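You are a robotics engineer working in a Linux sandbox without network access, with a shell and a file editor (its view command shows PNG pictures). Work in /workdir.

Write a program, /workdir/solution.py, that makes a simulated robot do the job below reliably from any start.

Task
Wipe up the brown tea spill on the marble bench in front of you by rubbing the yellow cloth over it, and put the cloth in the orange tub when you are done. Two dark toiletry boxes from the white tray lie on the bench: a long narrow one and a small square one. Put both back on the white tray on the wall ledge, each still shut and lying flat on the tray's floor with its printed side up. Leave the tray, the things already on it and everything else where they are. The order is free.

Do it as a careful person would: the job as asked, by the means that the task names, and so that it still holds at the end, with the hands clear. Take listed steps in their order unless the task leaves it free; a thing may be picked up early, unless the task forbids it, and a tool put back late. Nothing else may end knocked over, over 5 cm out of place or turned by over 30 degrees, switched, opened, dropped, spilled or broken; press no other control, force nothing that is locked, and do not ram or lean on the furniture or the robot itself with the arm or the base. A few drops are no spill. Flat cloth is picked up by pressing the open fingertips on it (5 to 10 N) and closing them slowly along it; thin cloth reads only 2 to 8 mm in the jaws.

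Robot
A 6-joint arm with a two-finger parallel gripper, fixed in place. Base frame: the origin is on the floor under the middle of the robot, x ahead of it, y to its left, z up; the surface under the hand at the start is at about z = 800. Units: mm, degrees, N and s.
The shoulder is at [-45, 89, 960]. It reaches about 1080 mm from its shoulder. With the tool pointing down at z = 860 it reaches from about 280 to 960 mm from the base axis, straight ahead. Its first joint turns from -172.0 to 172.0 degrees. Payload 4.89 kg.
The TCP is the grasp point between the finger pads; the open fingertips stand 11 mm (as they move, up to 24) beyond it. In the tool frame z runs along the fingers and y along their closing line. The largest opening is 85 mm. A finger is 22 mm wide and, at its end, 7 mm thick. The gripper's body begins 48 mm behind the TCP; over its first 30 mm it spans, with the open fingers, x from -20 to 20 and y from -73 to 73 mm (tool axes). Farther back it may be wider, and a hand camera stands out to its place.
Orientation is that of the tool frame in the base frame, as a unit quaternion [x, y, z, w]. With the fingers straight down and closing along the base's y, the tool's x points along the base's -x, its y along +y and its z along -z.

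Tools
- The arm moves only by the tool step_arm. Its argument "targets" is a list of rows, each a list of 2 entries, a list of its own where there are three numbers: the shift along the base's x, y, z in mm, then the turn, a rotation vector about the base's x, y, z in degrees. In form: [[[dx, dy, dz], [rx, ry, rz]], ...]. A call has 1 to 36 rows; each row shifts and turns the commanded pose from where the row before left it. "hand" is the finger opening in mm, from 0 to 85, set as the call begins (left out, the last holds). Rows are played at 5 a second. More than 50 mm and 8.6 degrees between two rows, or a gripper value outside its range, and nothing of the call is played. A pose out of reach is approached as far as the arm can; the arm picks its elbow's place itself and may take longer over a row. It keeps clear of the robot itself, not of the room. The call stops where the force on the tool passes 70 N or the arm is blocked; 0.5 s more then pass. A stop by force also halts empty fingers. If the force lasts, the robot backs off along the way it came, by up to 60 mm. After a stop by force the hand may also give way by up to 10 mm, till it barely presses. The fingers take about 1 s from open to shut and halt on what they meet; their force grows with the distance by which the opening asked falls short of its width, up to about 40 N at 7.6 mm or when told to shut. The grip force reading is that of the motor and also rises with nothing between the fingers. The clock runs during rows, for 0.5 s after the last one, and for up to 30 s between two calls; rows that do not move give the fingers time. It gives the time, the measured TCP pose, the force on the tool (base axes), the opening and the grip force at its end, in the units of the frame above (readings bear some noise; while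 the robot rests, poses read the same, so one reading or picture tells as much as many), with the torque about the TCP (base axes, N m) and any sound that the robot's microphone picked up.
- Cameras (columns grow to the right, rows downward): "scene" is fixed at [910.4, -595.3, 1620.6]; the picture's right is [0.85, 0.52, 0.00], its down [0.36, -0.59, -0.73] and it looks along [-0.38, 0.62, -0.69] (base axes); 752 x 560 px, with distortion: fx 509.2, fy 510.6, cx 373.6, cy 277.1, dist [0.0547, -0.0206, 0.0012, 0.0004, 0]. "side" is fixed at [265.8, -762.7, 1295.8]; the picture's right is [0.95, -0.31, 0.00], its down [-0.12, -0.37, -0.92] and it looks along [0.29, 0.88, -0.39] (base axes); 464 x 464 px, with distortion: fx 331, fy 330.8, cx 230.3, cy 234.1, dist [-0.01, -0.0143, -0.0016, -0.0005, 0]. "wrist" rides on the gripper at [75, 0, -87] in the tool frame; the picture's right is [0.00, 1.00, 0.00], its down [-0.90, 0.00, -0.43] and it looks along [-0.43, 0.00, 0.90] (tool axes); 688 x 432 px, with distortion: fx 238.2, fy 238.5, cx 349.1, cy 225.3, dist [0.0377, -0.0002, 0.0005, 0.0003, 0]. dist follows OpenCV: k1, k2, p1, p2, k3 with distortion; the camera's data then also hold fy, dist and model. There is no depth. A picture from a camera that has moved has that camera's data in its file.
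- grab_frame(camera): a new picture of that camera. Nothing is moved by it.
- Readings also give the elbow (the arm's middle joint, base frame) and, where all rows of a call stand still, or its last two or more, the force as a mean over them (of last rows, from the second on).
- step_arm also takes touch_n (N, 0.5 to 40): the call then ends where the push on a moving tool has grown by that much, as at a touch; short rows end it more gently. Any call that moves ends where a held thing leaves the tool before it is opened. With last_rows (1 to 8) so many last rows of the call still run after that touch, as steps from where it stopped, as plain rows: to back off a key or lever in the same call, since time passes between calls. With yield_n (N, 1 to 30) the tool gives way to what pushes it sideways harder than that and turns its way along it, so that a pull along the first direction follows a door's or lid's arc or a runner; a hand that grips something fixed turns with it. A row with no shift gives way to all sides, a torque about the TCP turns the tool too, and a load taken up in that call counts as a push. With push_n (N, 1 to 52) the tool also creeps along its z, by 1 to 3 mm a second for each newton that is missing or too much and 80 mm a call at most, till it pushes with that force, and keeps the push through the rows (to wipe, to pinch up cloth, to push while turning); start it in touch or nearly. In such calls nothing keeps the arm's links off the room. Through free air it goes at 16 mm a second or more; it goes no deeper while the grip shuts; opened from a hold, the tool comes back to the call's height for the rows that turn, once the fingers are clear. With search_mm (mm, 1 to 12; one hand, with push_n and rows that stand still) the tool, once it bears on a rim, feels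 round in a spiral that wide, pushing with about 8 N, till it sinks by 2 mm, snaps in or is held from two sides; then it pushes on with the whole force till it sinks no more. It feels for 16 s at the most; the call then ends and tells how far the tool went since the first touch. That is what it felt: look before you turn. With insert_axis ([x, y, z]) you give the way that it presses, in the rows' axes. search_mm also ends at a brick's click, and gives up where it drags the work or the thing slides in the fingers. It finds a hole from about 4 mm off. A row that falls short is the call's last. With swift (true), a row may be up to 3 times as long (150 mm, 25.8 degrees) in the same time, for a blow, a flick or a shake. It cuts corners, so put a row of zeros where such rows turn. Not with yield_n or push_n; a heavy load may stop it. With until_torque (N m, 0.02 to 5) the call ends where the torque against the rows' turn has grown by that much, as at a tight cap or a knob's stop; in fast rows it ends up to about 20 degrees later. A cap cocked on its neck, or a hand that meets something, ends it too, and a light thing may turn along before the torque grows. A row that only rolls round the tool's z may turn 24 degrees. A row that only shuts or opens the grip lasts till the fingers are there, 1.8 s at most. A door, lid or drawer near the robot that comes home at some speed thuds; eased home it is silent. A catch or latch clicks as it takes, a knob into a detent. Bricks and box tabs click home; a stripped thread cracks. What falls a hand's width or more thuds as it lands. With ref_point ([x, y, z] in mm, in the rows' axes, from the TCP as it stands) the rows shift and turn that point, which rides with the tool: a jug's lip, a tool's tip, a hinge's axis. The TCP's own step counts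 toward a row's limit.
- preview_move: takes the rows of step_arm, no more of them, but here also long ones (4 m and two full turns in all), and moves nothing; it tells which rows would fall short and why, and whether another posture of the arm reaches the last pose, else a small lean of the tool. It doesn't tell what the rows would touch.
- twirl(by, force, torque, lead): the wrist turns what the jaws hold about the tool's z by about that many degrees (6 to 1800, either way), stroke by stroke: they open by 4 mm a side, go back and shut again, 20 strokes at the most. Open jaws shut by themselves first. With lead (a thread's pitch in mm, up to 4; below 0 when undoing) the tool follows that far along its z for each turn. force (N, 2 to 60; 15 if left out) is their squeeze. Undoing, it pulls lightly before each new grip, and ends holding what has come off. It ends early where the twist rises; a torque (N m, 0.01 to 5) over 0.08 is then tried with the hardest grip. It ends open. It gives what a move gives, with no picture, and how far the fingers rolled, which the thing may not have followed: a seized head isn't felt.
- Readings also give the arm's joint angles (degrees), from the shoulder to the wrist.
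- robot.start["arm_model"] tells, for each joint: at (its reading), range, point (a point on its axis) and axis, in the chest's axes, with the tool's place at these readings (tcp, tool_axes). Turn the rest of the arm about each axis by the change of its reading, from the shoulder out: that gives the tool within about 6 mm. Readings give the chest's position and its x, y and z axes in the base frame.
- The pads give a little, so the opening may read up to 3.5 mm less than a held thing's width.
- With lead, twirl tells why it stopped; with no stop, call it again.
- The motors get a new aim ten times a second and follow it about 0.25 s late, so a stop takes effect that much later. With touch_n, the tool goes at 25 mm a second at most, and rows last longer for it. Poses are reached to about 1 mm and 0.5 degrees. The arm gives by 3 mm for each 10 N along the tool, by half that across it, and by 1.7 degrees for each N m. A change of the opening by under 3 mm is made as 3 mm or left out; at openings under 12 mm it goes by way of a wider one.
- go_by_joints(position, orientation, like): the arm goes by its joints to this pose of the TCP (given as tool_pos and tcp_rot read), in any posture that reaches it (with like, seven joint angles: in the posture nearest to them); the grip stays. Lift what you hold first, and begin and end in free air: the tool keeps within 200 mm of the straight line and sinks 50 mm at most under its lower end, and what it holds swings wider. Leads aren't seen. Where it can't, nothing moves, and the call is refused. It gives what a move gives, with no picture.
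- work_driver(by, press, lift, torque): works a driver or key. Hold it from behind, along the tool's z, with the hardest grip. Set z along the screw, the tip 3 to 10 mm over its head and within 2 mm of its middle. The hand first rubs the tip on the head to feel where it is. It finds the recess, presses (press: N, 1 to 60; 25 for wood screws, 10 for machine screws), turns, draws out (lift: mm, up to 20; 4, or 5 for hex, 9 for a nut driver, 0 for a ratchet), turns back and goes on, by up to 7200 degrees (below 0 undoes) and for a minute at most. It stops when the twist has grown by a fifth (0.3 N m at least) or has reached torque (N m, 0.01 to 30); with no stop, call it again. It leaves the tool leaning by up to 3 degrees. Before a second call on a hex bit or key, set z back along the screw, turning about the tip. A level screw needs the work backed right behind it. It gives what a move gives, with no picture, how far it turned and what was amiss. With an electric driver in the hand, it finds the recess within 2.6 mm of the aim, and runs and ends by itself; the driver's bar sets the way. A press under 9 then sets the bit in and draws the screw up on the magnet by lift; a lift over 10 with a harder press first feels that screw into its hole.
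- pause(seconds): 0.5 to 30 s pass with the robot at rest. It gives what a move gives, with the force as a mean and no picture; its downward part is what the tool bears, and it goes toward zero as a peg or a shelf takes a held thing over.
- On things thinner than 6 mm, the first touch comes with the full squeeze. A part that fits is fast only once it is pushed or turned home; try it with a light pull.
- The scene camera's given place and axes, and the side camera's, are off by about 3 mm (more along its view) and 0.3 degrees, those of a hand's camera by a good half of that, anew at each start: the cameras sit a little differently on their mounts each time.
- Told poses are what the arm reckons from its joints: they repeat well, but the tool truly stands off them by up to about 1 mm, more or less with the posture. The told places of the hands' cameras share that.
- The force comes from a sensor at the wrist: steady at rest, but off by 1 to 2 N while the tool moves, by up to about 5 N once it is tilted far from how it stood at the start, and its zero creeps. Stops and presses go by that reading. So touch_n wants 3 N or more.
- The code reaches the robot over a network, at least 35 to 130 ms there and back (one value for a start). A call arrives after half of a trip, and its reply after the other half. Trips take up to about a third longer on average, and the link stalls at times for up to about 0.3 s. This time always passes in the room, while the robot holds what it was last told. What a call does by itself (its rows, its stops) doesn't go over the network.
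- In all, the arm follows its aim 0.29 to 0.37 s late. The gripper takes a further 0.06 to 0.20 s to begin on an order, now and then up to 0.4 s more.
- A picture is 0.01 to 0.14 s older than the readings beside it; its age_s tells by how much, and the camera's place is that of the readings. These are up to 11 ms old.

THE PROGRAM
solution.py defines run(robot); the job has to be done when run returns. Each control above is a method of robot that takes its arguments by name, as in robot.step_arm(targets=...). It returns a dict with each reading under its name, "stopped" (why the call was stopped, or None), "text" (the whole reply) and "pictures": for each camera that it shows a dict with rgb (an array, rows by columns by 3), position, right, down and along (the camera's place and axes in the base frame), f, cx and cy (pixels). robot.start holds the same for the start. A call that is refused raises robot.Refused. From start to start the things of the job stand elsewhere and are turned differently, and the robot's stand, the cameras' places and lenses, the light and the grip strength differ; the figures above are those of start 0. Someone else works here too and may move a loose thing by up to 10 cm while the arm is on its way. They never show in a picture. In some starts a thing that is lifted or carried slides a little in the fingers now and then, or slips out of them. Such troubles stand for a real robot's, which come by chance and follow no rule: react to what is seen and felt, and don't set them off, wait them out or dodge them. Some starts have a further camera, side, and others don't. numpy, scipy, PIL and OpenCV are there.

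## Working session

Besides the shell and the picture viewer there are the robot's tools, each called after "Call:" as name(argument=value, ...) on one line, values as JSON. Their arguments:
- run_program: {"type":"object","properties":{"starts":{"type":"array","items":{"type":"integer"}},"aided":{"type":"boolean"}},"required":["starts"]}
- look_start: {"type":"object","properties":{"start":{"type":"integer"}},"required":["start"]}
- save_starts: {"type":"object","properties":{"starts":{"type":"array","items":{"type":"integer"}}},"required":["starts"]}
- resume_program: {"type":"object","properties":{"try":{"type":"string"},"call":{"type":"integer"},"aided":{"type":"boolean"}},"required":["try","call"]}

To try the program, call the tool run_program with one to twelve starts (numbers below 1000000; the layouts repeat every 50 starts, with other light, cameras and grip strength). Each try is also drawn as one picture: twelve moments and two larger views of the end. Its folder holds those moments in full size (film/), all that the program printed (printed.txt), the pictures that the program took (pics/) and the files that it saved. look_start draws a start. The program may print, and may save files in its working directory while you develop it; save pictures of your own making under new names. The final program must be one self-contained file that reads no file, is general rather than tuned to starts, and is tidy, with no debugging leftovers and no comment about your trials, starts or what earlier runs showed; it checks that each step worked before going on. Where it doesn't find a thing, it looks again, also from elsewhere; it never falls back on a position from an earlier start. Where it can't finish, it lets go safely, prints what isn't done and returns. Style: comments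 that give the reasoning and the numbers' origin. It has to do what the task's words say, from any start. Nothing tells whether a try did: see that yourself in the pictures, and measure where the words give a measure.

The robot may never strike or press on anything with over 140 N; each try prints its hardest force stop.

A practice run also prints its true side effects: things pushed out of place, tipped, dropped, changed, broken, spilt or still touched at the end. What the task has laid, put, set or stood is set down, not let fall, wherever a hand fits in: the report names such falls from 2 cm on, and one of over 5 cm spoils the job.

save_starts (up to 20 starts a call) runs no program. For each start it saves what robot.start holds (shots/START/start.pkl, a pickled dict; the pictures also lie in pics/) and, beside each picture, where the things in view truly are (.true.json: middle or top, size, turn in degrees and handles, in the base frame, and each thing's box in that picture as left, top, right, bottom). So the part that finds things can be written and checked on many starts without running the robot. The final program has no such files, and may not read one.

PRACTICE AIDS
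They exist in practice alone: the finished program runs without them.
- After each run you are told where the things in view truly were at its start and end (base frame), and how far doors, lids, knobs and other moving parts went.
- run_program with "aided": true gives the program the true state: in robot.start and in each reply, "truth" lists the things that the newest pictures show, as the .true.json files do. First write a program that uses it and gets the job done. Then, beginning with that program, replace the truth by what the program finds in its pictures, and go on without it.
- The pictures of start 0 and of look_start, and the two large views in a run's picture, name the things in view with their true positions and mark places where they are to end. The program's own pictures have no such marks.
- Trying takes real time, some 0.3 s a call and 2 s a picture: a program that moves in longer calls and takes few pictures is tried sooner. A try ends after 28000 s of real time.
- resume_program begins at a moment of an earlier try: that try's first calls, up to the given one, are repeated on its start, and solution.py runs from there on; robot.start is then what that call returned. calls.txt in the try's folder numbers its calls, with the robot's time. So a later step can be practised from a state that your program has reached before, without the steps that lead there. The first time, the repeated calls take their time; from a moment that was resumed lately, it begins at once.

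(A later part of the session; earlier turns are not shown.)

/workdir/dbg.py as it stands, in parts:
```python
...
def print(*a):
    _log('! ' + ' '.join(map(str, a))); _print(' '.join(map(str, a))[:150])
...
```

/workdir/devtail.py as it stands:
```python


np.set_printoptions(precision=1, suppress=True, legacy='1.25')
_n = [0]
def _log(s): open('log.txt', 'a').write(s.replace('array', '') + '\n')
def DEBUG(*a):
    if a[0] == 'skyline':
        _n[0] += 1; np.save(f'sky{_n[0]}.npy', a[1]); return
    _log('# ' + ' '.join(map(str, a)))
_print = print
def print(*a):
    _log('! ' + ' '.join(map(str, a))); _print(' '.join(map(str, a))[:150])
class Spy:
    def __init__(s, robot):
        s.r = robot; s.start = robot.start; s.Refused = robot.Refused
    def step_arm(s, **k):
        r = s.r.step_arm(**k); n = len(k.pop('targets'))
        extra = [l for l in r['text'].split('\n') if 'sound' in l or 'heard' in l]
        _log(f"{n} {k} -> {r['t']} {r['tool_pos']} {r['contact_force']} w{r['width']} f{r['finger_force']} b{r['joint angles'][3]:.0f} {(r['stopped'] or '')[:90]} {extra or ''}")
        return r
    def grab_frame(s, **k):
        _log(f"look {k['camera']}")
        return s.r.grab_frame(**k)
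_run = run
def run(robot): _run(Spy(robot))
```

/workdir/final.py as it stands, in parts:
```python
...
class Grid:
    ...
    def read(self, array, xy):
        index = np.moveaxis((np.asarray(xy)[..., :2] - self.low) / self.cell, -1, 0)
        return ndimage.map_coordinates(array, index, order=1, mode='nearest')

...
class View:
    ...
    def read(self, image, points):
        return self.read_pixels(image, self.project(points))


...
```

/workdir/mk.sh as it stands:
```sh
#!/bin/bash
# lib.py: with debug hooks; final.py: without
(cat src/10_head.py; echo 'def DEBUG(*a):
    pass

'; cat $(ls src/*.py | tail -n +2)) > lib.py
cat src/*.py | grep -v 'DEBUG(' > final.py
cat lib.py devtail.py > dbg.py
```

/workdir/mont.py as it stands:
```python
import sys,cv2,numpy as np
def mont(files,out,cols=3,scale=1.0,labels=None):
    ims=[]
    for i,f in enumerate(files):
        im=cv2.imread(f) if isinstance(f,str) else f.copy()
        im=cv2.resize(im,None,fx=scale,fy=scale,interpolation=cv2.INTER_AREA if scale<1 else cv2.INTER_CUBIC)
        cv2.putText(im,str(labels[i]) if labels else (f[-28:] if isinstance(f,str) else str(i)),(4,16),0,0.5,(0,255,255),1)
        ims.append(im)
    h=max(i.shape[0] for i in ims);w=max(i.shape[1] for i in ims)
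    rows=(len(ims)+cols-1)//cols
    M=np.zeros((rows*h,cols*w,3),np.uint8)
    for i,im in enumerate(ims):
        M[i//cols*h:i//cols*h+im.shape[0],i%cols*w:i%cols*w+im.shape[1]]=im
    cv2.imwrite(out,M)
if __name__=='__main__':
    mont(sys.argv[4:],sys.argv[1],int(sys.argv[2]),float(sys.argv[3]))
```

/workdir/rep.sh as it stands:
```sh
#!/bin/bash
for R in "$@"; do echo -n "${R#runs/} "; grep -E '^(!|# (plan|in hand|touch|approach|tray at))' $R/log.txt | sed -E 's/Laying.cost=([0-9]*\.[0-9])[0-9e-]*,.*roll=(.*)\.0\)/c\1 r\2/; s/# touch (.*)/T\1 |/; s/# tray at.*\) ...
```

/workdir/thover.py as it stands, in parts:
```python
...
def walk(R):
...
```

Call:
run_program(starts=[13,19,20,21,22,23,24,25])

```text
start 13: the program crashed; ended at 157 s after 76 calls; force stops 0; side effects: dental box is still touched; picture: runs/008_start13/film.png
truly, at the start (base frame, mm): microfibre cloth middle [325.0, 452.0, 811.0], its own corners [[240.0, 482.0, 803.0], [247.0, 465.0, 806.0], [234.0, 453.0, 804.0], [242.0, 478.0, 821.0]], 30% lying open; cleaning tub middle [643.0, 491.0, 841.0], turned -47.0 degrees; soap box middle [520.0, -110.0, 808.0], turned -90.0 degrees; amenity tray middle [920.0, 76.0, 808.0], turned 69.0 degrees; dental kit box middle [380.0, -150.0, 810.0], turned -90.0 degrees; soap box flap middle [520.0, -83.0, 808.0], turned to 0.0 degrees (shut 0.0, open 88.0); lid middle [640.0, -180.0, 849.0], turned -90.0 degrees; glass cloth middle [595.0, 3.0, 811.0], its own corners [[534.0, 64.0, 803.0], [530.0, 54.0, 808.0], [516.0, 45.0, 811.0], [537.0, 65.0, 818.0]], 28% lying open; lid middle [635.0, -220.0, 849.0], turned -90.0 degrees; tumbler middle [545.0, -230.0, 846.0], turned -90.0 degrees; soap wrapper middle [584.0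, -169.0, 807.0], its own corners [[555.0, -144.0, 800.0], [554.0, -193.0, 800.0], [614.0, -194.0, 800.0], [615.0, -145.0, 800.0]], 70% lying open; bath gel miniature middle [640.0, -180.0, 827.0], turned -90.0 degrees; nail brush middle [545.0, 130.0, 817.0], turned -96.0 degrees; lotion miniature middle [635.0, -220.0, 827.0], turned -90.0 degrees; measuring jug middle [576.0, -330.0, 873.0], turned 180.0 degrees
truly, at the end (base frame, mm): microfibre cloth middle [684.0, 438.0, 827.0], its own corners [[634.0, 436.0, 808.0], [630.0, 433.0, 813.0], [601.0, 444.0, 808.0], [614.0, 464.0, 811.0]], 23% lying open; cleaning tub middle [643.0, 491.0, 841.0], turned -47.0 degrees; soap box middle [520.0, -110.0, 808.0], turned -90.0 degrees; amenity tray middle [920.0, 76.0, 808.0], turned 69.0 degrees; dental kit box middle [935.0, 58.0, 856.0], turned 61.0 degrees; shower cap box middle [866.0, 75.0, 811.0], turned 64.0 degrees; dental kit box flap middle [889.0, -26.0, 854.0], turned to 0.0 degrees (shut 0.0, open 88.0); shower cap box flap middle [854.0, 51.0, 811.0], turned to 0.0 degrees (shut 0.0, open 88.0); shampoo miniature middle [836.0, -15.0, 813.0], turned 68.0 degrees; lid middle [816.0, -7.0, 813.0], turned 68.0 degrees; sponge middle [630.0, 145.0, 816.0]; glass cloth middle [595.0, 3.0, 811.0], its own corners [[534.0, 64.0, 803.0], [530.0, 54.0, 808.0], [516.0, 45.0, 811.0], [537.0, 65.0, 818.0]], 28% lying open; lid middle [640.0, -180.0, 849.0], turned -90.0 degrees; bath gel miniature middle [640.0, -180.0, 827.0], turned -90.0 degrees; nail brush middle [545.0, 130.0, 817.0], turned -96.0 degrees; lid middle [635.0, -220.0, 849.0], turned -90.0 degrees
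truly, parts that move: soap box flap turns from 0 (shut) to 88 (open) degrees: 0 at the start, 0 to 0 on the way, 0 at the end; dental kit box flap turns from 0 (shut) to 88 (open) degrees: 0 at the start, 0 to 0 on the way, 0 at the end; spray trigger turns from 0 (shut) to 20 (open) degrees: -0 at the start, -0 to -0 on the way, -0 at the end; basin tap lever turns from 0 (shut) to 25 (open) degrees: -0 at the start, -0 to -0 on the way, -0 at the end; tap collar turns from -45 (shut) to 45 (open) degrees: -0 at the start, -0 to -0 on the way, -0 at the end; shower cap box flap turns from 0 (shut) to 88 (open) degrees: 0 at the start, 0 to 0 on the way, 0 at the end; fan switch turns from -9 (shut) to 9 (open) degrees: -9 at the start, -9 to -9 on the way, -9 at the end; light switch turns from -9 (shut) to 9 (open) degrees: 9 at the start, 9 to 9 on the way, 9 at the end
Traceback (most recent call last):
  File "solution.py", line 1299, in run
    def run(robot): _run(Spy(robot))
                    ~~~~^^^^^^^^^^^^
  File "solution.py", line 1272, in run
    done = {aim: job.attempt(aim, *step) for aim, *step in steps}
                 ~~~~~~~~~~~^^^^^^^^^^^^
  File "solution.py", line 1252, in attempt
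    step(*arguments)
    ~~~~^^^^^^^^^^^^
  File "solution.py", line 1241, in return_box
    self.lay_box(carton, plans[grip[1]], grip[1])
    ~~~~~~~~~~~~^^^^^^^^^^^^^^^^^^^^^^^^^^^^^^^^^
  File "solution.py", line 1199, in lay_box
    if not self.approach_tray(laying):
           ~~~~~~~~~~~~~~~~~~^^^^^^^^
  File "solution.py", line 1195, in approach_tray
    and all(tray_in_place(view, self.tray) for view in views))
        ~~~^^^^^^^^^^^^^^^^^^^^^^^^^^^^^^^^^^^^^^^^^^^^^^^^^^
  File "solution.py", line 1195, in <genexpr>
    and all(tray_in_place(view, self.tray) for view in views))
            ^^^^^^^^^^^^^
NameError: name 'tray_in_place' is not defined

start 19: the program crashed; ended at 162 s after 75 calls; force stops 0; side effects: dental box is still touched; picture: runs/008_start19/film.png
truly, at the start (base frame, mm): microfibre cloth middle [325.0, 502.0, 811.0], its own corners [[240.0, 532.0, 803.0], [247.0, 515.0, 806.0], [234.0, 503.0, 804.0], [242.0, 528.0, 821.0]], 30% lying open; cleaning tub middle [643.0, 541.0, 841.0], turned -47.0 degrees; soap box middle [520.0, -60.0, 808.0], turned -90.0 degrees; amenity tray middle [946.0, 29.0, 808.0], turned -84.0 degrees; dental kit box middle [380.0, -100.0, 810.0], turned -90.0 degrees; spray trigger middle [582.0, 687.0, 998.0], turned to -0.0 degrees (shut 0.0, open 20.0)
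truly, at the end (base frame, mm): microfibre cloth middle [684.0, 482.0, 829.0], its own corners [[637.0, 469.0, 808.0], [642.0, 467.0, 813.0], [608.0, 486.0, 807.0], [616.0, 500.0, 812.0]], 22% lying open; cleaning tub middle [643.0, 541.0, 841.0], turned -47.0 degrees; soap box middle [520.0, -60.0, 808.0], turned -90.0 degrees; amenity tray middle [946.0, 29.0, 808.0], turned -84.0 degrees; dental kit box middle [924.0, 14.0, 854.0], turned 89.0 degrees; dental kit box flap middle [922.0, -82.0, 852.0], turned to 0.0 degrees (shut 0.0, open 88.0); shower cap box middle [994.0, 55.0, 811.0], turned -89.0 degrees; shower cap box flap middle [993.0, 82.0, 811.0], turned to 0.0 degrees (shut 0.0, open 88.0); shampoo miniature middle [977.0, 149.0, 813.0], turned -84.0 degrees; lid middle [640.0, -130.0, 849.0], turned -90.0 degrees; bath gel miniature middle [640.0, -130.0, 827.0], turned -90.0 degrees; glass cloth middle [595.0, 53.0, 811.0], its own corners [[534.0, 114.0, 803.0], [530.0, 104.0, 808.0], [516.0, 95.0, 811.0], [537.0, 115.0, 818.0]], 28% lying open; lid middle [635.0, -170.0, 849.0], turned -90.0 degrees; lotion miniature middle [635.0, -170.0, 827.0], turned -90.0 degrees; sponge middle [630.0, 195.0, 816.0]; soap wrapper middle [652.0, -211.0, 807.0], its own corners [[630.0, -243.0, 800.0], [679.0, -239.0, 800.0], [673.0, -179.0, 800.0], [625.0, -183.0, 800.0]], 69% lying open
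truly, parts that move: spray trigger turns from 0 (shut) to 20 (open) degrees: -0 at the start, -0 to -0 on the way, -0 at the end; dental kit box flap turns from 0 (shut) to 88 (open) degrees: 0 at the start, 0 to 0 on the way, 0 at the end; soap box flap turns from 0 (shut) to 88 (open) degrees: 0 at the start, 0 to 0 on the way, 0 at the end; basin tap lever turns from 0 (shut) to 25 (open) degrees: -0 at the start, -0 to -0 on the way, -0 at the end; tap collar turns from -45 (shut) to 45 (open) degrees: -0 at the start, -0 to -0 on the way, -0 at the end; shower cap box flap turns from 0 (shut) to 88 (open) degrees: 0 at the start, 0 to 0 on the way, 0 at the end; fan switch turns from -9 (shut) to 9 (open) degrees: -9 at the start, -9 to -9 on the way, -9 at the end; light switch turns from -9 (shut) to 9 (open) degrees: 9 at the start, 9 to 9 on the way, 9 at the end
Traceback (most recent call last):
  File "solution.py", line 1299, in run
    def run(robot): _run(Spy(robot))
                    ~~~~^^^^^^^^^^^^
  File "solution.py", line 1272, in run
    done = {aim: job.attempt(aim, *step) for aim, *step in steps}
                 ~~~~~~~~~~~^^^^^^^^^^^^
  File "solution.py", line 1252, in attempt
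    step(*arguments)
    ~~~~^^^^^^^^^^^^
  File "solution.py", line 1241, in return_box
    self.lay_box(carton, plans[grip[1]], grip[1])
    ~~~~~~~~~~~~^^^^^^^^^^^^^^^^^^^^^^^^^^^^^^^^^
  File "solution.py", line 1199, in lay_box
    if not self.approach_tray(laying):
           ~~~~~~~~~~~~~~~~~~^^^^^^^^
  File "solution.py", line 1195, in approach_tray
    and all(tray_in_place(view, self.tray) for view in views))
        ~~~^^^^^^^^^^^^^^^^^^^^^^^^^^^^^^^^^^^^^^^^^^^^^^^^^^
  File "solution.py", line 1195, in <genexpr>
    and all(tray_in_place(view, self.tray) for view in views))
            ^^^^^^^^^^^^^
NameError: name 'tray_in_place' is not defined

start 20: the program crashed; ended at 159 s after 75 calls; force stops 0; side effects: dental box is still touched; picture: runs/008_start20/film.png
truly, at the start (base frame, mm): microfibre cloth middle [325.0, 552.0, 811.0], its own corners [[240.0, 582.0, 803.0], [247.0, 564.0, 806.0], [234.0, 553.0, 804.0], [242.0, 578.0, 821.0]], 30% lying open; cleaning tub middle [644.0, 591.0, 841.0], turned -47.0 degrees; soap box middle [520.0, -10.0, 808.0], turned -90.0 degrees; amenity tray middle [973.0, -8.0, 808.0], turned 96.0 degrees; dental kit box middle [380.0, -50.0, 810.0], turned -90.0 degrees; soap box flap middle [520.0, 17.0, 808.0], turned to 0.0 degrees (shut 0.0, open 88.0); glass cloth middle [595.0, 103.0, 811.0], its own corners [[534.0, 164.0, 803.0], [530.0, 153.0, 808.0], [516.0, 144.0, 811.0], [537.0, 165.0, 818.0]], 28% lying open; lid middle [640.0, -80.0, 849.0], turned -90.0 degrees; lid middle [635.0, -120.0, 849.0], turned -90.0 degrees; soap wrapper middle [584.0, -69.0, 807.0], its own corners [[555.0, -44.0, 800.0], [554.0, -93.0, 800.0], [614.0, -94.0, 800.0], [615.0, -46.0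, 800.0]], 70% lying open; bath gel miniature middle [640.0, -80.0, 827.0], turned -90.0 degrees; tumbler middle [545.0, -130.0, 846.0], turned -90.0 degrees; dental kit box flap middle [380.0, 46.0, 810.0], turned to 0.0 degrees (shut 0.0, open 88.0); nail brush middle [545.0, 230.0, 817.0], turned -96.0 degrees; lotion miniature middle [635.0, -120.0, 827.0], turned -90.0 degrees; sponge middle [630.0, 245.0, 816.0]
truly, at the end (base frame, mm): microfibre cloth middle [683.0, 559.0, 825.0], its own corners [[634.0, 563.0, 808.0], [615.0, 575.0, 816.0], [600.0, 562.0, 815.0], [611.0, 583.0, 832.0]], 25% lying open; cleaning tub middle [644.0, 591.0, 841.0], turned -47.0 degrees; soap box middle [520.0, -10.0, 808.0], turned -90.0 degrees; amenity tray middle [973.0, -8.0, 808.0], turned 96.0 degrees; dental kit box middle [986.0, 9.0, 859.0], turned -84.0 degrees; dental kit box flap middle [976.0, 105.0, 859.0], turned to 0.0 degrees (shut 0.0, open 88.0); shower cap box middle [925.0, -34.0, 811.0], turned 91.0 degrees; shower cap box flap middle [926.0, -61.0, 811.0], turned to 0.0 degrees (shut 0.0, open 88.0); shampoo miniature middle [942.0, -128.0, 813.0], turned 96.0 degrees; lid middle [919.0, -130.0, 813.0], turned 96.0 degrees; lid middle [640.0, -80.0, 849.0], turned -90.0 degrees; bath gel miniature middle [640.0, -80.0, 827.0], turned -90.0 degrees; lid middle [635.0, -120.0, 849.0], turned -90.0 degrees; lotion miniature middle [635.0, -120.0, 827.0], turned -90.0 degrees; soap wrapper middle [652.0, -161.0, 807.0], its own corners [[630.0, -193.0, 800.0], [679.0, -189.0, 800.0], [673.0, -129.0, 800.0], [625.0, -133.0, 800.0]], 69% lying open; hose stop cock middle [828.0, 124.0, 521.0], turned to 0.0 degrees (shut 0.0, open 90.0)
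truly, parts that move: soap box flap turns from 0 (shut) to 88 (open) degrees: 0 at the start, 0 to 0 on the way, 0 at the end; dental kit box flap turns from 0 (shut) to 88 (open) degrees: 0 at the start, 0 to 0 on the way, 0 at the end; spray trigger turns from 0 (shut) to 20 (open) degrees: -0 at the start, -0 to -0 on the way, -0 at the end; basin tap lever turns from 0 (shut) to 25 (open) degrees: -0 at the start, -0 to -0 on the way, -0 at the end; tap collar turns from -45 (shut) to 45 (open) degrees: -0 at the start, -0 to -0 on the way, -0 at the end; shower cap box flap turns from 0 (shut) to 88 (open) degrees: 0 at the start, 0 to 0 on the way, 0 at the end; fan switch turns from -9 (shut) to 9 (open) degrees: -9 at the start, -9 to -9 on the way, -9 at the end; light switch turns from -9 (shut) to 9 (open) degrees: 9 at the start, 9 to 9 on the way, 9 at the end
Traceback (most recent call last):
  File "solution.py", line 1299, in run
    def run(robot): _run(Spy(robot))
                    ~~~~^^^^^^^^^^^^
  File "solution.py", line 1272, in run
    done = {aim: job.attempt(aim, *step) for aim, *step in steps}
                 ~~~~~~~~~~~^^^^^^^^^^^^
  File "solution.py", line 1252, in attempt
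    step(*arguments)
    ~~~~^^^^^^^^^^^^
  File "solution.py", line 1241, in return_box
    self.lay_box(carton, plans[grip[1]], grip[1])
    ~~~~~~~~~~~~^^^^^^^^^^^^^^^^^^^^^^^^^^^^^^^^^
  File "solution.py", line 1199, in lay_box
    if not self.approach_tray(laying):
           ~~~~~~~~~~~~~~~~~~^^^^^^^^
  File "solution.py", line 1195, in approach_tray
    and all(tray_in_place(view, self.tray) for view in views))
        ~~~^^^^^^^^^^^^^^^^^^^^^^^^^^^^^^^^^^^^^^^^^^^^^^^^^^
  File "solution.py", line 1195, in <genexpr>
    and all(tray_in_place(view, self.tray) for view in views))
            ^^^^^^^^^^^^^
NameError: name 'tray_in_place' is not defined

start 21: the program crashed; ended at 159 s after 75 calls; force stops 0; side effects: dental box is still touched; picture: runs/008_start21/film.png
truly, at the start (base frame, mm): microfibre cloth middle [325.0, 502.0, 811.0], its own corners [[240.0, 532.0, 803.0], [247.0, 515.0, 806.0], [234.0, 503.0, 804.0], [242.0, 528.0, 821.0]], 30% lying open; cleaning tub middle [643.0, 541.0, 841.0], turned -47.0 degrees; soap box middle [520.0, -60.0, 808.0], turned -90.0 degrees; amenity tray middle [934.0, 116.0, 808.0], turned 165.0 degrees; dental kit box middle [380.0, -100.0, 810.0], turned -90.0 degrees; nail brush middle [545.0, 180.0, 817.0], turned -96.0 degrees; sponge middle [630.0, 195.0, 816.0]; basin plug middle [540.0, 265.0, 813.0], turned -90.0 degrees; toilet cloth middle [523.0, 359.0, 812.0], its own corners [[476.0, 417.0, 803.0], [471.0, 407.0, 808.0], [455.0, 399.0, 810.0], [474.0, 416.0, 820.0]], 28% lying open; glass cloth middle [595.0, 53.0, 811.0], its own corners [[534.0, 114.0, 803.0], [530.0, 104.0, 808.0], [516.0, 95.0, 811.0], [537.0, 115.0, 818.0]], 28% lying open; soap box flap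 middle [520.0, -33.0, 808.0], turned to 0.0 degrees (shut 0.0, open 88.0)
truly, at the end (base frame, mm): microfibre cloth middle [679.0, 494.0, 827.0], its own corners [[639.0, 485.0, 808.0], [618.0, 505.0, 807.0], [598.0, 494.0, 808.0], [608.0, 516.0, 812.0]], 23% lying open; cleaning tub middle [643.0, 541.0, 841.0], turned -47.0 degrees; soap box middle [520.0, -60.0, 808.0], turned -90.0 degrees; amenity tray middle [934.0, 116.0, 808.0], turned 165.0 degrees; dental kit box middle [928.0, 141.0, 858.0], turned -23.0 degrees; dental kit box flap middle [840.0, 179.0, 858.0], turned to 0.0 degrees (shut 0.0, open 88.0); shower cap box middle [940.0, 62.0, 811.0], turned 160.0 degrees; shampoo miniature middle [1034.0, 42.0, 813.0], turned 164.0 degrees; lid middle [1027.0, 21.0, 813.0], turned 164.0 degrees; sponge middle [630.0, 195.0, 816.0]; glass cloth middle [595.0, 53.0, 811.0], its own corners [[534.0, 114.0, 803.0], [530.0, 104.0, 808.0], [516.0, 95.0, 811.0], [537.0, 115.0, 818.0]], 28% lying open; nail brush middle [545.0, 180.0, 817.0], turned -96.0 degrees; lid middle [640.0, -130.0, 849.0], turned -90.0 degrees; bath gel miniature middle [640.0, -130.0, 827.0], turned -90.0 degrees; basin plug middle [540.0, 265.0, 813.0], turned -90.0 degrees; soap wrapper middle [584.0, -119.0, 807.0], its own corners [[555.0, -94.0, 800.0], [554.0, -143.0, 800.0], [614.0, -144.0, 800.0], [615.0, -95.0, 800.0]], 70% lying open
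truly, parts that move: soap box flap turns from 0 (shut) to 88 (open) degrees: 0 at the start, 0 to 0 on the way, 0 at the end; spray trigger turns from 0 (shut) to 20 (open) degrees: -0 at the start, -0 to -0 on the way, -0 at the end; dental kit box flap turns from 0 (shut) to 88 (open) degrees: 0 at the start, 0 to 0 on the way, 0 at the end; basin tap lever turns from 0 (shut) to 25 (open) degrees: -0 at the start, -0 to -0 on the way, -0 at the end; tap collar turns from -45 (shut) to 45 (open) degrees: -0 at the start, -0 to -0 on the way, -0 at the end; fan switch turns from -9 (shut) to 9 (open) degrees: -9 at the start, -9 to -9 on the way, -9 at the end; light switch turns from -9 (shut) to 9 (open) degrees: 9 at the start, 9 to 9 on the way, 9 at the end; shower cap box flap turns from 0 (shut) to 88 (open) degrees: 0 at the start, 0 to 0 on the way, 0 at the end
Traceback (most recent call last):
  File "solution.py", line 1299, in run
    def run(robot): _run(Spy(robot))
                    ~~~~^^^^^^^^^^^^
  File "solution.py", line 1272, in run
    done = {aim: job.attempt(aim, *step) for aim, *step in steps}
                 ~~~~~~~~~~~^^^^^^^^^^^^
  File "solution.py", line 1252, in attempt
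    step(*arguments)
    ~~~~^^^^^^^^^^^^
  File "solution.py", line 1241, in return_box
    self.lay_box(carton, plans[grip[1]], grip[1])
    ~~~~~~~~~~~~^^^^^^^^^^^^^^^^^^^^^^^^^^^^^^^^^
  File "solution.py", line 1199, in lay_box
    if not self.approach_tray(laying):
           ~~~~~~~~~~~~~~~~~~^^^^^^^^
  File "solution.py", line 1195, in approach_tray
    and all(tray_in_place(view, self.tray) for view in views))
        ~~~^^^^^^^^^^^^^^^^^^^^^^^^^^^^^^^^^^^^^^^^^^^^^^^^^^
  File "solution.py", line 1195, in <genexpr>
    and all(tray_in_place(view, self.tray) for view in views))
            ^^^^^^^^^^^^^
NameError: name 'tray_in_place' is not defined

start 22: the program crashed; ended at 159 s after 75 calls; force stops 0; side effects: dental box is still touched; picture: runs/008_start22/film.png
truly, at the start (base frame, mm): microfibre cloth middle [375.0, 502.0, 811.0], its own corners [[290.0, 531.0, 803.0], [297.0, 514.0, 806.0], [284.0, 503.0, 804.0], [292.0, 528.0, 821.0]], 30% lying open; cleaning tub middle [694.0, 541.0, 841.0], turned -47.0 degrees; soap box middle [570.0, -60.0, 808.0], turned -90.0 degrees; amenity tray middle [985.0, 152.0, 808.0], turned -15.0 degrees; dental kit box middle [430.0, -100.0, 810.0], turned -90.0 degrees; dental kit box flap middle [430.0, -4.0, 810.0], turned to 0.0 degrees (shut 0.0, open 88.0); soap box flap middle [570.0, -33.0, 808.0], turned to 0.0 degrees (shut 0.0, open 88.0); glass cloth middle [645.0, 53.0, 811.0], its own corners [[584.0, 114.0, 803.0], [580.0, 103.0, 808.0], [566.0, 94.0, 811.0], [587.0, 115.0, 818.0]], 28% lying open; nail brush middle [595.0, 180.0, 817.0], turned -96.0 degrees; lid middle [690.0, -130.0, 849.0], turned -90.0 degrees; tumbler middle [595.0, -180.0, 846.0],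 turned -90.0 degrees; soap wrapper middle [634.0, -119.0, 807.0], its own corners [[605.0, -94.0, 800.0], [604.0, -143.0, 800.0], [664.0, -144.0, 800.0], [665.0, -96.0, 800.0]], 70% lying open; lid middle [685.0, -170.0, 849.0], turned -90.0 degrees; bath gel miniature middle [690.0, -130.0, 827.0], turned -90.0 degrees; sponge middle [680.0, 195.0, 816.0]; basin plug middle [590.0, 265.0, 813.0], turned -90.0 degrees
truly, at the end (base frame, mm): microfibre cloth middle [734.0, 498.0, 825.0], its own corners [[689.0, 504.0, 808.0], [665.0, 516.0, 814.0], [652.0, 499.0, 813.0], [661.0, 523.0, 830.0]], 25% lying open; cleaning tub middle [694.0, 541.0, 841.0], turned -47.0 degrees; soap box middle [570.0, -60.0, 808.0], turned -90.0 degrees; amenity tray middle [985.0, 152.0, 808.0], turned -15.0 degrees; dental kit box middle [975.0, 112.0, 858.0], turned -16.0 degrees; dental kit box flap middle [882.0, 138.0, 858.0], turned to 0.0 degrees (shut 0.0, open 88.0); shower cap box middle [979.0, 206.0, 811.0], turned -20.0 degrees; shower cap box flap middle [953.0, 215.0, 811.0], turned to 0.0 degrees (shut 0.0, open 88.0); shampoo miniature middle [885.0, 225.0, 813.0], turned -16.0 degrees; lid middle [891.0, 247.0, 813.0], turned -16.0 degrees; sponge middle [680.0, 195.0, 816.0]; glass cloth middle [645.0, 53.0, 811.0], its own corners [[584.0, 114.0, 803.0], [580.0, 103.0, 808.0], [566.0, 94.0, 811.0], [587.0, 115.0, 818.0]], 28% lying open; lid middle [690.0, -130.0, 849.0], turned -90.0 degrees; bath gel miniature middle [690.0, -130.0, 827.0], turned -90.0 degrees; nail brush middle [595.0, 180.0, 817.0], turned -96.0 degrees; lid middle [685.0, -170.0, 849.0], turned -90.0 degrees
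truly, parts that move: dental kit box flap turns from 0 (shut) to 88 (open) degrees: 0 at the start, 0 to 0 on the way, 0 at the end; soap box flap turns from 0 (shut) to 88 (open) degrees: 0 at the start, 0 to 0 on the way, 0 at the end; spray trigger turns from 0 (shut) to 20 (open) degrees: -0 at the start, -0 to -0 on the way, -0 at the end; basin tap lever turns from 0 (shut) to 25 (open) degrees: -0 at the start, -0 to -0 on the way, -0 at the end; tap collar turns from -45 (shut) to 45 (open) degrees: -0 at the start, -0 to -0 on the way, -0 at the end; shower cap box flap turns from 0 (shut) to 88 (open) degrees: 0 at the start, 0 to 0 on the way, 0 at the end; fan switch turns from -9 (shut) to 9 (open) degrees: -9 at the start, -9 to -9 on the way, -9 at the end; light switch turns from -9 (shut) to 9 (open) degrees: 9 at the start, 9 to 9 on the way, 9 at the end
Traceback (most recent call last):
  File "solution.py", line 1299, in run
    def run(robot): _run(Spy(robot))
                    ~~~~^^^^^^^^^^^^
  File "solution.py", line 1272, in run
    done = {aim: job.attempt(aim, *step) for aim, *step in steps}
                 ~~~~~~~~~~~^^^^^^^^^^^^
  File "solution.py", line 1252, in attempt
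    step(*arguments)
    ~~~~^^^^^^^^^^^^
  File "solution.py", line 1241, in return_box
    self.lay_box(carton, plans[grip[1]], grip[1])
    ~~~~~~~~~~~~^^^^^^^^^^^^^^^^^^^^^^^^^^^^^^^^^
  File "solution.py", line 1199, in lay_box
    if not self.approach_tray(laying):
           ~~~~~~~~~~~~~~~~~~^^^^^^^^
  File "solution.py", line 1195, in approach_tray
    and all(tray_in_place(view, self.tray) for view in views))
        ~~~^^^^^^^^^^^^^^^^^^^^^^^^^^^^^^^^^^^^^^^^^^^^^^^^^^
  File "solution.py", line 1195, in <genexpr>
    and all(tray_in_place(view, self.tray) for view in views))
            ^^^^^^^^^^^^^
NameError: name 'tray_in_place' is not defined

start 23: the program crashed; ended at 159 s after 75 calls; force stops 0; side effects: dental box is still touched; picture: runs/008_start23/film.png
truly, at the start (base frame, mm): microfibre cloth middle [375.0, 502.0, 811.0], its own corners [[290.0, 531.0, 803.0], [297.0, 514.0, 806.0], [284.0, 503.0, 804.0], [292.0, 528.0, 821.0]], 30% lying open; cleaning tub middle [694.0, 541.0, 841.0], turned -47.0 degrees; soap box middle [570.0, -60.0, 808.0], turned -90.0 degrees; amenity tray middle [996.0, 4.0, 808.0], turned -85.0 degrees; dental kit box middle [430.0, -100.0, 810.0], turned -90.0 degrees; spray trigger middle [633.0, 687.0, 998.0], turned to -0.0 degrees (shut 0.0, open 20.0); toilet cloth middle [573.0, 359.0, 812.0], its own corners [[526.0, 416.0, 803.0], [521.0, 407.0, 808.0], [505.0, 399.0, 810.0], [524.0, 416.0, 820.0]], 28% lying open
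truly, at the end (base frame, mm): microfibre cloth middle [733.0, 492.0, 829.0], its own corners [[700.0, 479.0, 808.0], [689.0, 483.0, 808.0], [651.0, 495.0, 808.0], [664.0, 517.0, 810.0]], 23% lying open; cleaning tub middle [694.0, 541.0, 841.0], turned -47.0 degrees; soap box middle [570.0, -60.0, 808.0], turned -90.0 degrees; amenity tray middle [996.0, 4.0, 808.0], turned -85.0 degrees; dental kit box middle [958.0, 11.0, 855.0], turned -77.0 degrees; dental kit box flap middle [936.0, 104.0, 854.0], turned to 0.0 degrees (shut 0.0, open 88.0); shower cap box middle [1044.0, 29.0, 811.0], turned -90.0 degrees; shower cap box flap middle [1044.0, 56.0, 811.0], turned to 0.0 degrees (shut 0.0, open 88.0); shampoo miniature middle [1029.0, 123.0, 813.0], turned -85.0 degrees; lid middle [1052.0, 125.0, 813.0], turned -85.0 degrees; lid middle [690.0, -130.0, 849.0], turned -90.0 degrees; bath gel miniature middle [690.0, -130.0, 827.0], turned -90.0 degrees; glass cloth middle [645.0, 53.0, 811.0], its own corners [[584.0, 114.0, 803.0], [580.0, 103.0, 808.0], [566.0, 94.0, 811.0], [587.0, 115.0, 818.0]], 28% lying open; lid middle [685.0, -170.0, 849.0], turned -90.0 degrees; lotion miniature middle [685.0, -170.0, 827.0], turned -90.0 degrees; sponge middle [680.0, 195.0, 816.0]
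truly, parts that move: spray trigger turns from 0 (shut) to 20 (open) degrees: -0 at the start, -0 to -0 on the way, -0 at the end; dental kit box flap turns from 0 (shut) to 88 (open) degrees: 0 at the start, 0 to 0 on the way, 0 at the end; soap box flap turns from 0 (shut) to 88 (open) degrees: 0 at the start, 0 to 0 on the way, 0 at the end; basin tap lever turns from 0 (shut) to 25 (open) degrees: -0 at the start, -0 to -0 on the way, -0 at the end; tap collar turns from -45 (shut) to 45 (open) degrees: -0 at the start, -0 to -0 on the way, -0 at the end; shower cap box flap turns from 0 (shut) to 88 (open) degrees: 0 at the start, 0 to 0 on the way, 0 at the end; fan switch turns from -9 (shut) to 9 (open) degrees: -9 at the start, -9 to -9 on the way, -9 at the end; light switch turns from -9 (shut) to 9 (open) degrees: 9 at the start, 9 to 9 on the way, 9 at the end
Traceback (most recent call last):
  File "solution.py", line 1299, in run
    def run(robot): _run(Spy(robot))
                    ~~~~^^^^^^^^^^^^
  File "solution.py", line 1272, in run
    done = {aim: job.attempt(aim, *step) for aim, *step in steps}
                 ~~~~~~~~~~~^^^^^^^^^^^^
  File "solution.py", line 1252, in attempt
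    step(*arguments)
    ~~~~^^^^^^^^^^^^
  File "solution.py", line 1241, in return_box
    self.lay_box(carton, plans[grip[1]], grip[1])
    ~~~~~~~~~~~~^^^^^^^^^^^^^^^^^^^^^^^^^^^^^^^^^
  File "solution.py", line 1199, in lay_box
    if not self.approach_tray(laying):
           ~~~~~~~~~~~~~~~~~~^^^^^^^^
  File "solution.py", line 1195, in approach_tray
    and all(tray_in_place(view, self.tray) for view in views))
        ~~~^^^^^^^^^^^^^^^^^^^^^^^^^^^^^^^^^^^^^^^^^^^^^^^^^^
  File "solution.py", line 1195, in <genexpr>
    and all(tray_in_place(view, self.tray) for view in views))
            ^^^^^^^^^^^^^
NameError: name 'tray_in_place' is not defined

start 24: the program crashed; ended at 155 s after 75 calls; force stops 0; side effects: dental box is still touched; picture: runs/008_start24/film.png
truly, at the start (base frame, mm): microfibre cloth middle [325.0, 452.0, 811.0], its own corners [[240.0, 482.0, 803.0], [247.0, 464.0, 806.0], [234.0, 453.0, 804.0], [242.0, 478.0, 821.0]], 30% lying open; cleaning tub middle [644.0, 491.0, 841.0], turned -47.0 degrees; soap box middle [520.0, -110.0, 808.0], turned -90.0 degrees; amenity tray middle [937.0, -46.0, 808.0], turned 119.0 degrees; dental kit box middle [380.0, -150.0, 810.0], turned -90.0 degrees; spray trigger middle [583.0, 637.0, 998.0], turned to -0.0 degrees (shut 0.0, open 20.0); spray cleaner middle [584.0, 605.0, 927.0], turned 90.0 degrees; toilet cloth middle [523.0, 309.0, 812.0], its own corners [[476.0, 366.0, 803.0], [471.0, 357.0, 808.0], [455.0, 349.0, 810.0], [474.0, 366.0, 820.0]], 28% lying open; basin plug middle [540.0, 215.0, 813.0], turned -90.0 degrees; nail brush middle [545.0, 130.0, 817.0], turned -96.0 degrees; sponge middle [630.0, 145.0, 816.0]
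truly, at the end (base frame, mm): microfibre cloth middle [687.0, 453.0, 825.0], its own corners [[636.0, 452.0, 808.0], [616.0, 463.0, 816.0], [602.0, 450.0, 816.0], [614.0, 473.0, 834.0]], 25% lying open; cleaning tub middle [644.0, 491.0, 841.0], turned -47.0 degrees; soap box middle [520.0, -110.0, 808.0], turned -90.0 degrees; amenity tray middle [937.0, -46.0, 808.0], turned 119.0 degrees; dental kit box middle [958.0, -29.0, 858.0], turned -62.0 degrees; dental kit box flap middle [912.0, 56.0, 858.0], turned to 0.0 degrees (shut 0.0, open 88.0); shower cap box middle [903.0, -88.0, 811.0], turned 114.0 degrees; shower cap box flap middle [913.0, -113.0, 811.0], turned to 0.0 degrees (shut 0.0, open 88.0); shampoo miniature middle [954.0, -169.0, 813.0], turned 119.0 degrees; lid middle [934.0, -180.0, 813.0], turned 119.0 degrees; lid middle [640.0, -180.0, 849.0], turned -90.0 degrees; bath gel miniature middle [640.0, -180.0, 827.0], turned -90.0 degrees; glass cloth middle [595.0, 3.0, 811.0], its own corners [[534.0, 64.0, 803.0], [530.0, 53.0, 808.0], [516.0, 44.0, 811.0], [537.0, 65.0, 818.0]], 28% lying open; sponge middle [630.0, 145.0, 816.0]; lid middle [635.0, -220.0, 849.0], turned -90.0 degrees; hose stop cock middle [828.0, 24.0, 521.0], turned to 0.0 degrees (shut 0.0, open 90.0)
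truly, parts that move: spray trigger turns from 0 (shut) to 20 (open) degrees: -0 at the start, -0 to -0 on the way, -0 at the end; dental kit box flap turns from 0 (shut) to 88 (open) degrees: 0 at the start, 0 to 0 on the way, 0 at the end; soap box flap turns from 0 (shut) to 88 (open) degrees: 0 at the start, 0 to 0 on the way, 0 at the end; basin tap lever turns from 0 (shut) to 25 (open) degrees: -0 at the start, -0 to -0 on the way, -0 at the end; tap collar turns from -45 (shut) to 45 (open) degrees: -0 at the start, -0 to -0 on the way, -0 at the end; shower cap box flap turns from 0 (shut) to 88 (open) degrees: 0 at the start, 0 to 0 on the way, 0 at the end; fan switch turns from -9 (shut) to 9 (open) degrees: -9 at the start, -9 to -9 on the way, -9 at the end; light switch turns from -9 (shut) to 9 (open) degrees: 9 at the start, 9 to 9 on the way, 9 at the end
Traceback (most recent call last):
  File "solution.py", line 1299, in run
    def run(robot): _run(Spy(robot))
                    ~~~~^^^^^^^^^^^^
  File "solution.py", line 1272, in run
    done = {aim: job.attempt(aim, *step) for aim, *step in steps}
                 ~~~~~~~~~~~^^^^^^^^^^^^
  File "solution.py", line 1252, in attempt
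    step(*arguments)
    ~~~~^^^^^^^^^^^^
  File "solution.py", line 1241, in return_box
    self.lay_box(carton, plans[grip[1]], grip[1])
    ~~~~~~~~~~~~^^^^^^^^^^^^^^^^^^^^^^^^^^^^^^^^^
  File "solution.py", line 1199, in lay_box
    if not self.approach_tray(laying):
           ~~~~~~~~~~~~~~~~~~^^^^^^^^
  File "solution.py", line 1195, in approach_tray
    and all(tray_in_place(view, self.tray) for view in views))
        ~~~^^^^^^^^^^^^^^^^^^^^^^^^^^^^^^^^^^^^^^^^^^^^^^^^^^
  File "solution.py", line 1195, in <genexpr>
    and all(tray_in_place(view, self.tray) for view in views))
            ^^^^^^^^^^^^^
NameError: name 'tray_in_place' is not defined

start 25: the program crashed; ended at 157 s after 75 calls; force stops 0; side effects: dental box is still touched; picture: runs/008_start25/film.png
truly, at the start (base frame, mm): microfibre cloth middle [375.0, 402.0, 811.0], its own corners [[290.0, 432.0, 803.0], [297.0, 415.0, 806.0], [284.0, 403.0, 804.0], [292.0, 428.0, 821.0]], 30% lying open; cleaning tub middle [693.0, 441.0, 841.0], turned -47.0 degrees; soap box middle [570.0, -160.0, 808.0], turned -90.0 degrees; amenity tray middle [1007.0, -7.0, 808.0], turned -179.0 degrees; dental kit box middle [430.0, -200.0, 810.0], turned -90.0 degrees; soap box flap middle [570.0, -133.0, 808.0], turned to 0.0 degrees (shut 0.0, open 88.0); glass cloth middle [645.0, -47.0, 811.0], its own corners [[584.0, 14.0, 803.0], [580.0, 4.0, 808.0], [566.0, -5.0, 811.0], [587.0, 15.0, 818.0]], 28% lying open; lid middle [690.0, -230.0, 849.0], turned -90.0 degrees; dental kit box flap middle [430.0, -104.0, 810.0], turned to 0.0 degrees (shut 0.0, open 88.0); tumbler middle [595.0, -280.0, 846.0], turned -90.0 degrees; lid middle [685.0, -270.0, 849.0], turned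 -90.0 degrees; soap wrapper middle [634.0, -219.0, 807.0], its own corners [[605.0, -194.0, 800.0], [604.0, -243.0, 800.0], [664.0, -244.0, 800.0], [665.0, -195.0, 800.0]], 70% lying open; nail brush middle [595.0, 80.0, 817.0], turned -96.0 degrees; bath gel miniature middle [690.0, -230.0, 827.0], turned -90.0 degrees; lotion miniature middle [685.0, -270.0, 827.0], turned -90.0 degrees; sponge middle [680.0, 95.0, 816.0]
truly, at the end (base frame, mm): microfibre cloth middle [751.0, 398.0, 827.0], its own corners [[701.0, 394.0, 808.0], [697.0, 392.0, 814.0], [669.0, 404.0, 808.0], [683.0, 424.0, 811.0]], 23% lying open; cleaning tub middle [693.0, 441.0, 841.0], turned -47.0 degrees; soap box middle [570.0, -160.0, 808.0], turned -90.0 degrees; amenity tray middle [1007.0, -7.0, 808.0], turned -179.0 degrees; dental kit box middle [989.0, 24.0, 855.0], turned 0.0 degrees; dental kit box flap middle [893.0, 24.0, 853.0], turned to 0.0 degrees (shut 0.0, open 88.0); shower cap box middle [1029.0, -57.0, 811.0], turned 176.0 degrees; shower cap box flap middle [1056.0, -59.0, 811.0], turned to 0.0 degrees (shut 0.0, open 88.0); shampoo miniature middle [1123.0, -49.0, 813.0], turned -179.0 degrees; lid middle [1124.0, -72.0, 813.0], turned -179.0 degrees; sponge middle [680.0, 95.0, 816.0]; glass cloth middle [645.0, -47.0, 811.0], its own corners [[584.0, 14.0, 803.0], [580.0, 4.0, 808.0], [566.0, -5.0, 811.0], [587.0, 15.0, 818.0]], 28% lying open; lid middle [690.0, -230.0, 849.0], turned -90.0 degrees; bath gel miniature middle [690.0, -230.0, 827.0], turned -90.0 degrees; nail brush middle [595.0, 80.0, 817.0], turned -96.0 degrees; lid middle [685.0, -270.0, 849.0], turned -90.0 degrees
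truly, parts that move: soap box flap turns from 0 (shut) to 88 (open) degrees: 0 at the start, 0 to 0 on the way, 0 at the end; dental kit box flap turns from 0 (shut) to 88 (open) degrees: 0 at the start, 0 to 0 on the way, 0 at the end; spray trigger turns from 0 (shut) to 20 (open) degrees: -0 at the start, -0 to -0 on the way, -0 at the end; basin tap lever turns from 0 (shut) to 25 (open) degrees: -0 at the start, -0 to -0 on the way, -0 at the end; tap collar turns from -45 (shut) to 45 (open) degrees: -0 at the start, -0 to -0 on the way, -0 at the end; fan switch turns from -9 (shut) to 9 (open) degrees: -9 at the start, -9 to -9 on the way, -9 at the end; light switch turns from -9 (shut) to 9 (open) degrees: 9 at the start, 9 to 9 on the way, 9 at the end; shower cap box flap turns from 0 (shut) to 88 (open) degrees: 0 at the start, 0 to 0 on the way, 0 at the end
Traceback (most recent call last):
  File "solution.py", line 1299, in run
    def run(robot): _run(Spy(robot))
                    ~~~~^^^^^^^^^^^^
  File "solution.py", line 1272, in run
    done = {aim: job.attempt(aim, *step) for aim, *step in steps}
                 ~~~~~~~~~~~^^^^^^^^^^^^
  File "solution.py", line 1252, in attempt
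    step(*arguments)
    ~~~~^^^^^^^^^^^^
  File "solution.py", line 1241, in return_box
    self.lay_box(carton, plans[grip[1]], grip[1])
    ~~~~~~~~~~~~^^^^^^^^^^^^^^^^^^^^^^^^^^^^^^^^^
  File "solution.py", line 1199, in lay_box
    if not self.approach_tray(laying):
           ~~~~~~~~~~~~~~~~~~^^^^^^^^
  File "solution.py", line 1195, in approach_tray
    and all(tray_in_place(view, self.tray) for view in views))
        ~~~^^^^^^^^^^^^^^^^^^^^^^^^^^^^^^^^^^^^^^^^^^^^^^^^^^
  File "solution.py", line 1195, in <genexpr>
    and all(tray_in_place(view, self.tray) for view in views))
            ^^^^^^^^^^^^^
NameError: name 'tray_in_place' is not defined
```

```bash
cd /workdir && cat > chk.py <<'E'
import ast,builtins,symtable,sys,re
src=open('final.py').read();top=symtable.symtable(src,'f','exec')
G={s.get_name() for s in top.get_symbols() if s.is_assigned() or s.is_imported() or s.is_namespace()}|set(dir(builtins))
def go(t):
    for s in t.get_symbols():
        if s.is_global() and s.get_name() not in G: print('UNDEFINED',t.get_name(),s.get_name())
        if t.get_type()=='function' and s.is_local() and not s.is_referenced() and s.get_name() not in('_','self','.0') and not any(s.get_name() in c.get_identifiers() for c in t.get_children()): print('unused',t.get_name(),s.get_name())
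    for c in t.get_children(): go(c)
go(top)
T=ast.parse(src)
defs={n.name for n in ast.walk(T) if isinstance(n,ast.FunctionDef)}|{n.attr for n in ast.walk(T) if isinstance(n,ast.Attribute) and isinstance(n.ctx,ast.Store)}|{n.target.id for n in ast.walk(T) if isinstance(n,ast.AnnAssign)}
for n in ast.walk(T):
    if isinstance(n,ast.Attribute) and ast.unparse(n.value) in('self','arm','self.arm','job','carton','self.held','self.cloth','view','box') and n.attr not in defs: print('NO ATTR',n.lineno,n.attr)
for d in (defs|G)-set(dir(builtins)):
    if len(re.findall(r'\b'+d+r'\b',src))<2 and d!='run': print('unused name',d)
print('lines',src.count('\n'),'long',[i+1 for i,l in enumerate(src.split('\n')) if len(l)>100])
E
echo 'python chk.py' >> mk.sh; ./mk.sh; ./rep.sh runs/008_*; python - <<'E'
import glob
from mont import mont
mont([sorted(glob.glob(f'runs/008_start{s}/pics/*wrist.png'))[-2] for s in (13,20,21,23,24,25)],'v/a.png',3,0.6)
E
```

```text
unused outline spacing
unused blobs least_area
unused room_on_tray xy
unused fit_box reach
unused fit_box hit
unused misses box
unused finger_parts part
unused finger_parts side
unused rub ends
UNDEFINED genexpr tray_in_place
unused name tilt
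unused name force
lines 1255 long [324, 390, 419, 430, 675, 690, 901, 910, 1027, 1058, 1089, 1141, 1219]
008_start13 t0.89 (2, 0, 0) c0.1 r0 [ -3.1 1.6 -13.2] 1.0 [ -3. 1.9 -13.4] 1.0 .0 [[.9, .9], [.95, .95]] 
008_start19 t0.91 (2, 0, 0) c0.1 r0 [ -1.6 .1 -11. ] 1.0 [ -1.7 -.1 -10.7] 1.0 .0 [[.97, .97], [.87, .87]] 
008_start20 t0.91 (2, 10, 0) c2.1 r7 [ .8 .5 -5.2] 1.0 [ 1. .7 -4.5] 1.0 .0 [[.97, .97], [.83, .88]] 
008_start21 t0.89 (2, 0, 0) c0.1 r0 [-1.1 -.7 -9.7] .9 [-1.8 -.7 -9.5] 1.0 .0 [[.89, .89], [.92, .92]] 
008_start22 t0.88 (2, 10, 0) c1.1 r0 [-.4 -1.1 -7.1] .9 [-.6 -1.1 -7.8] 1.0 .0 [[.98, .98], [.92, .92]] 
008_start23 t0.93 (2, 10, 0) c1.5 r0 [ . -.2 -9.6] 1.0 [ -.5 -.2 -11.2] 1.0 .0 [[.96, .96], [.93, .93]] 
008_start24 t0.88 (2, 10, 0) c0.2 r0 [-.4 -.5 -4.9] 1.0 [-.4 -.4 -4.3] 1.0 .0 [[.88, .88], [.86, .89]] 
008_start25 t0.88 (2, 10, 0) c0.2 r0 [-.4 1.2 -6.9] 1.0 [-.5 .7 -6.5] 1.0 .0 [[.9, .92], [.91, .91]] 
```

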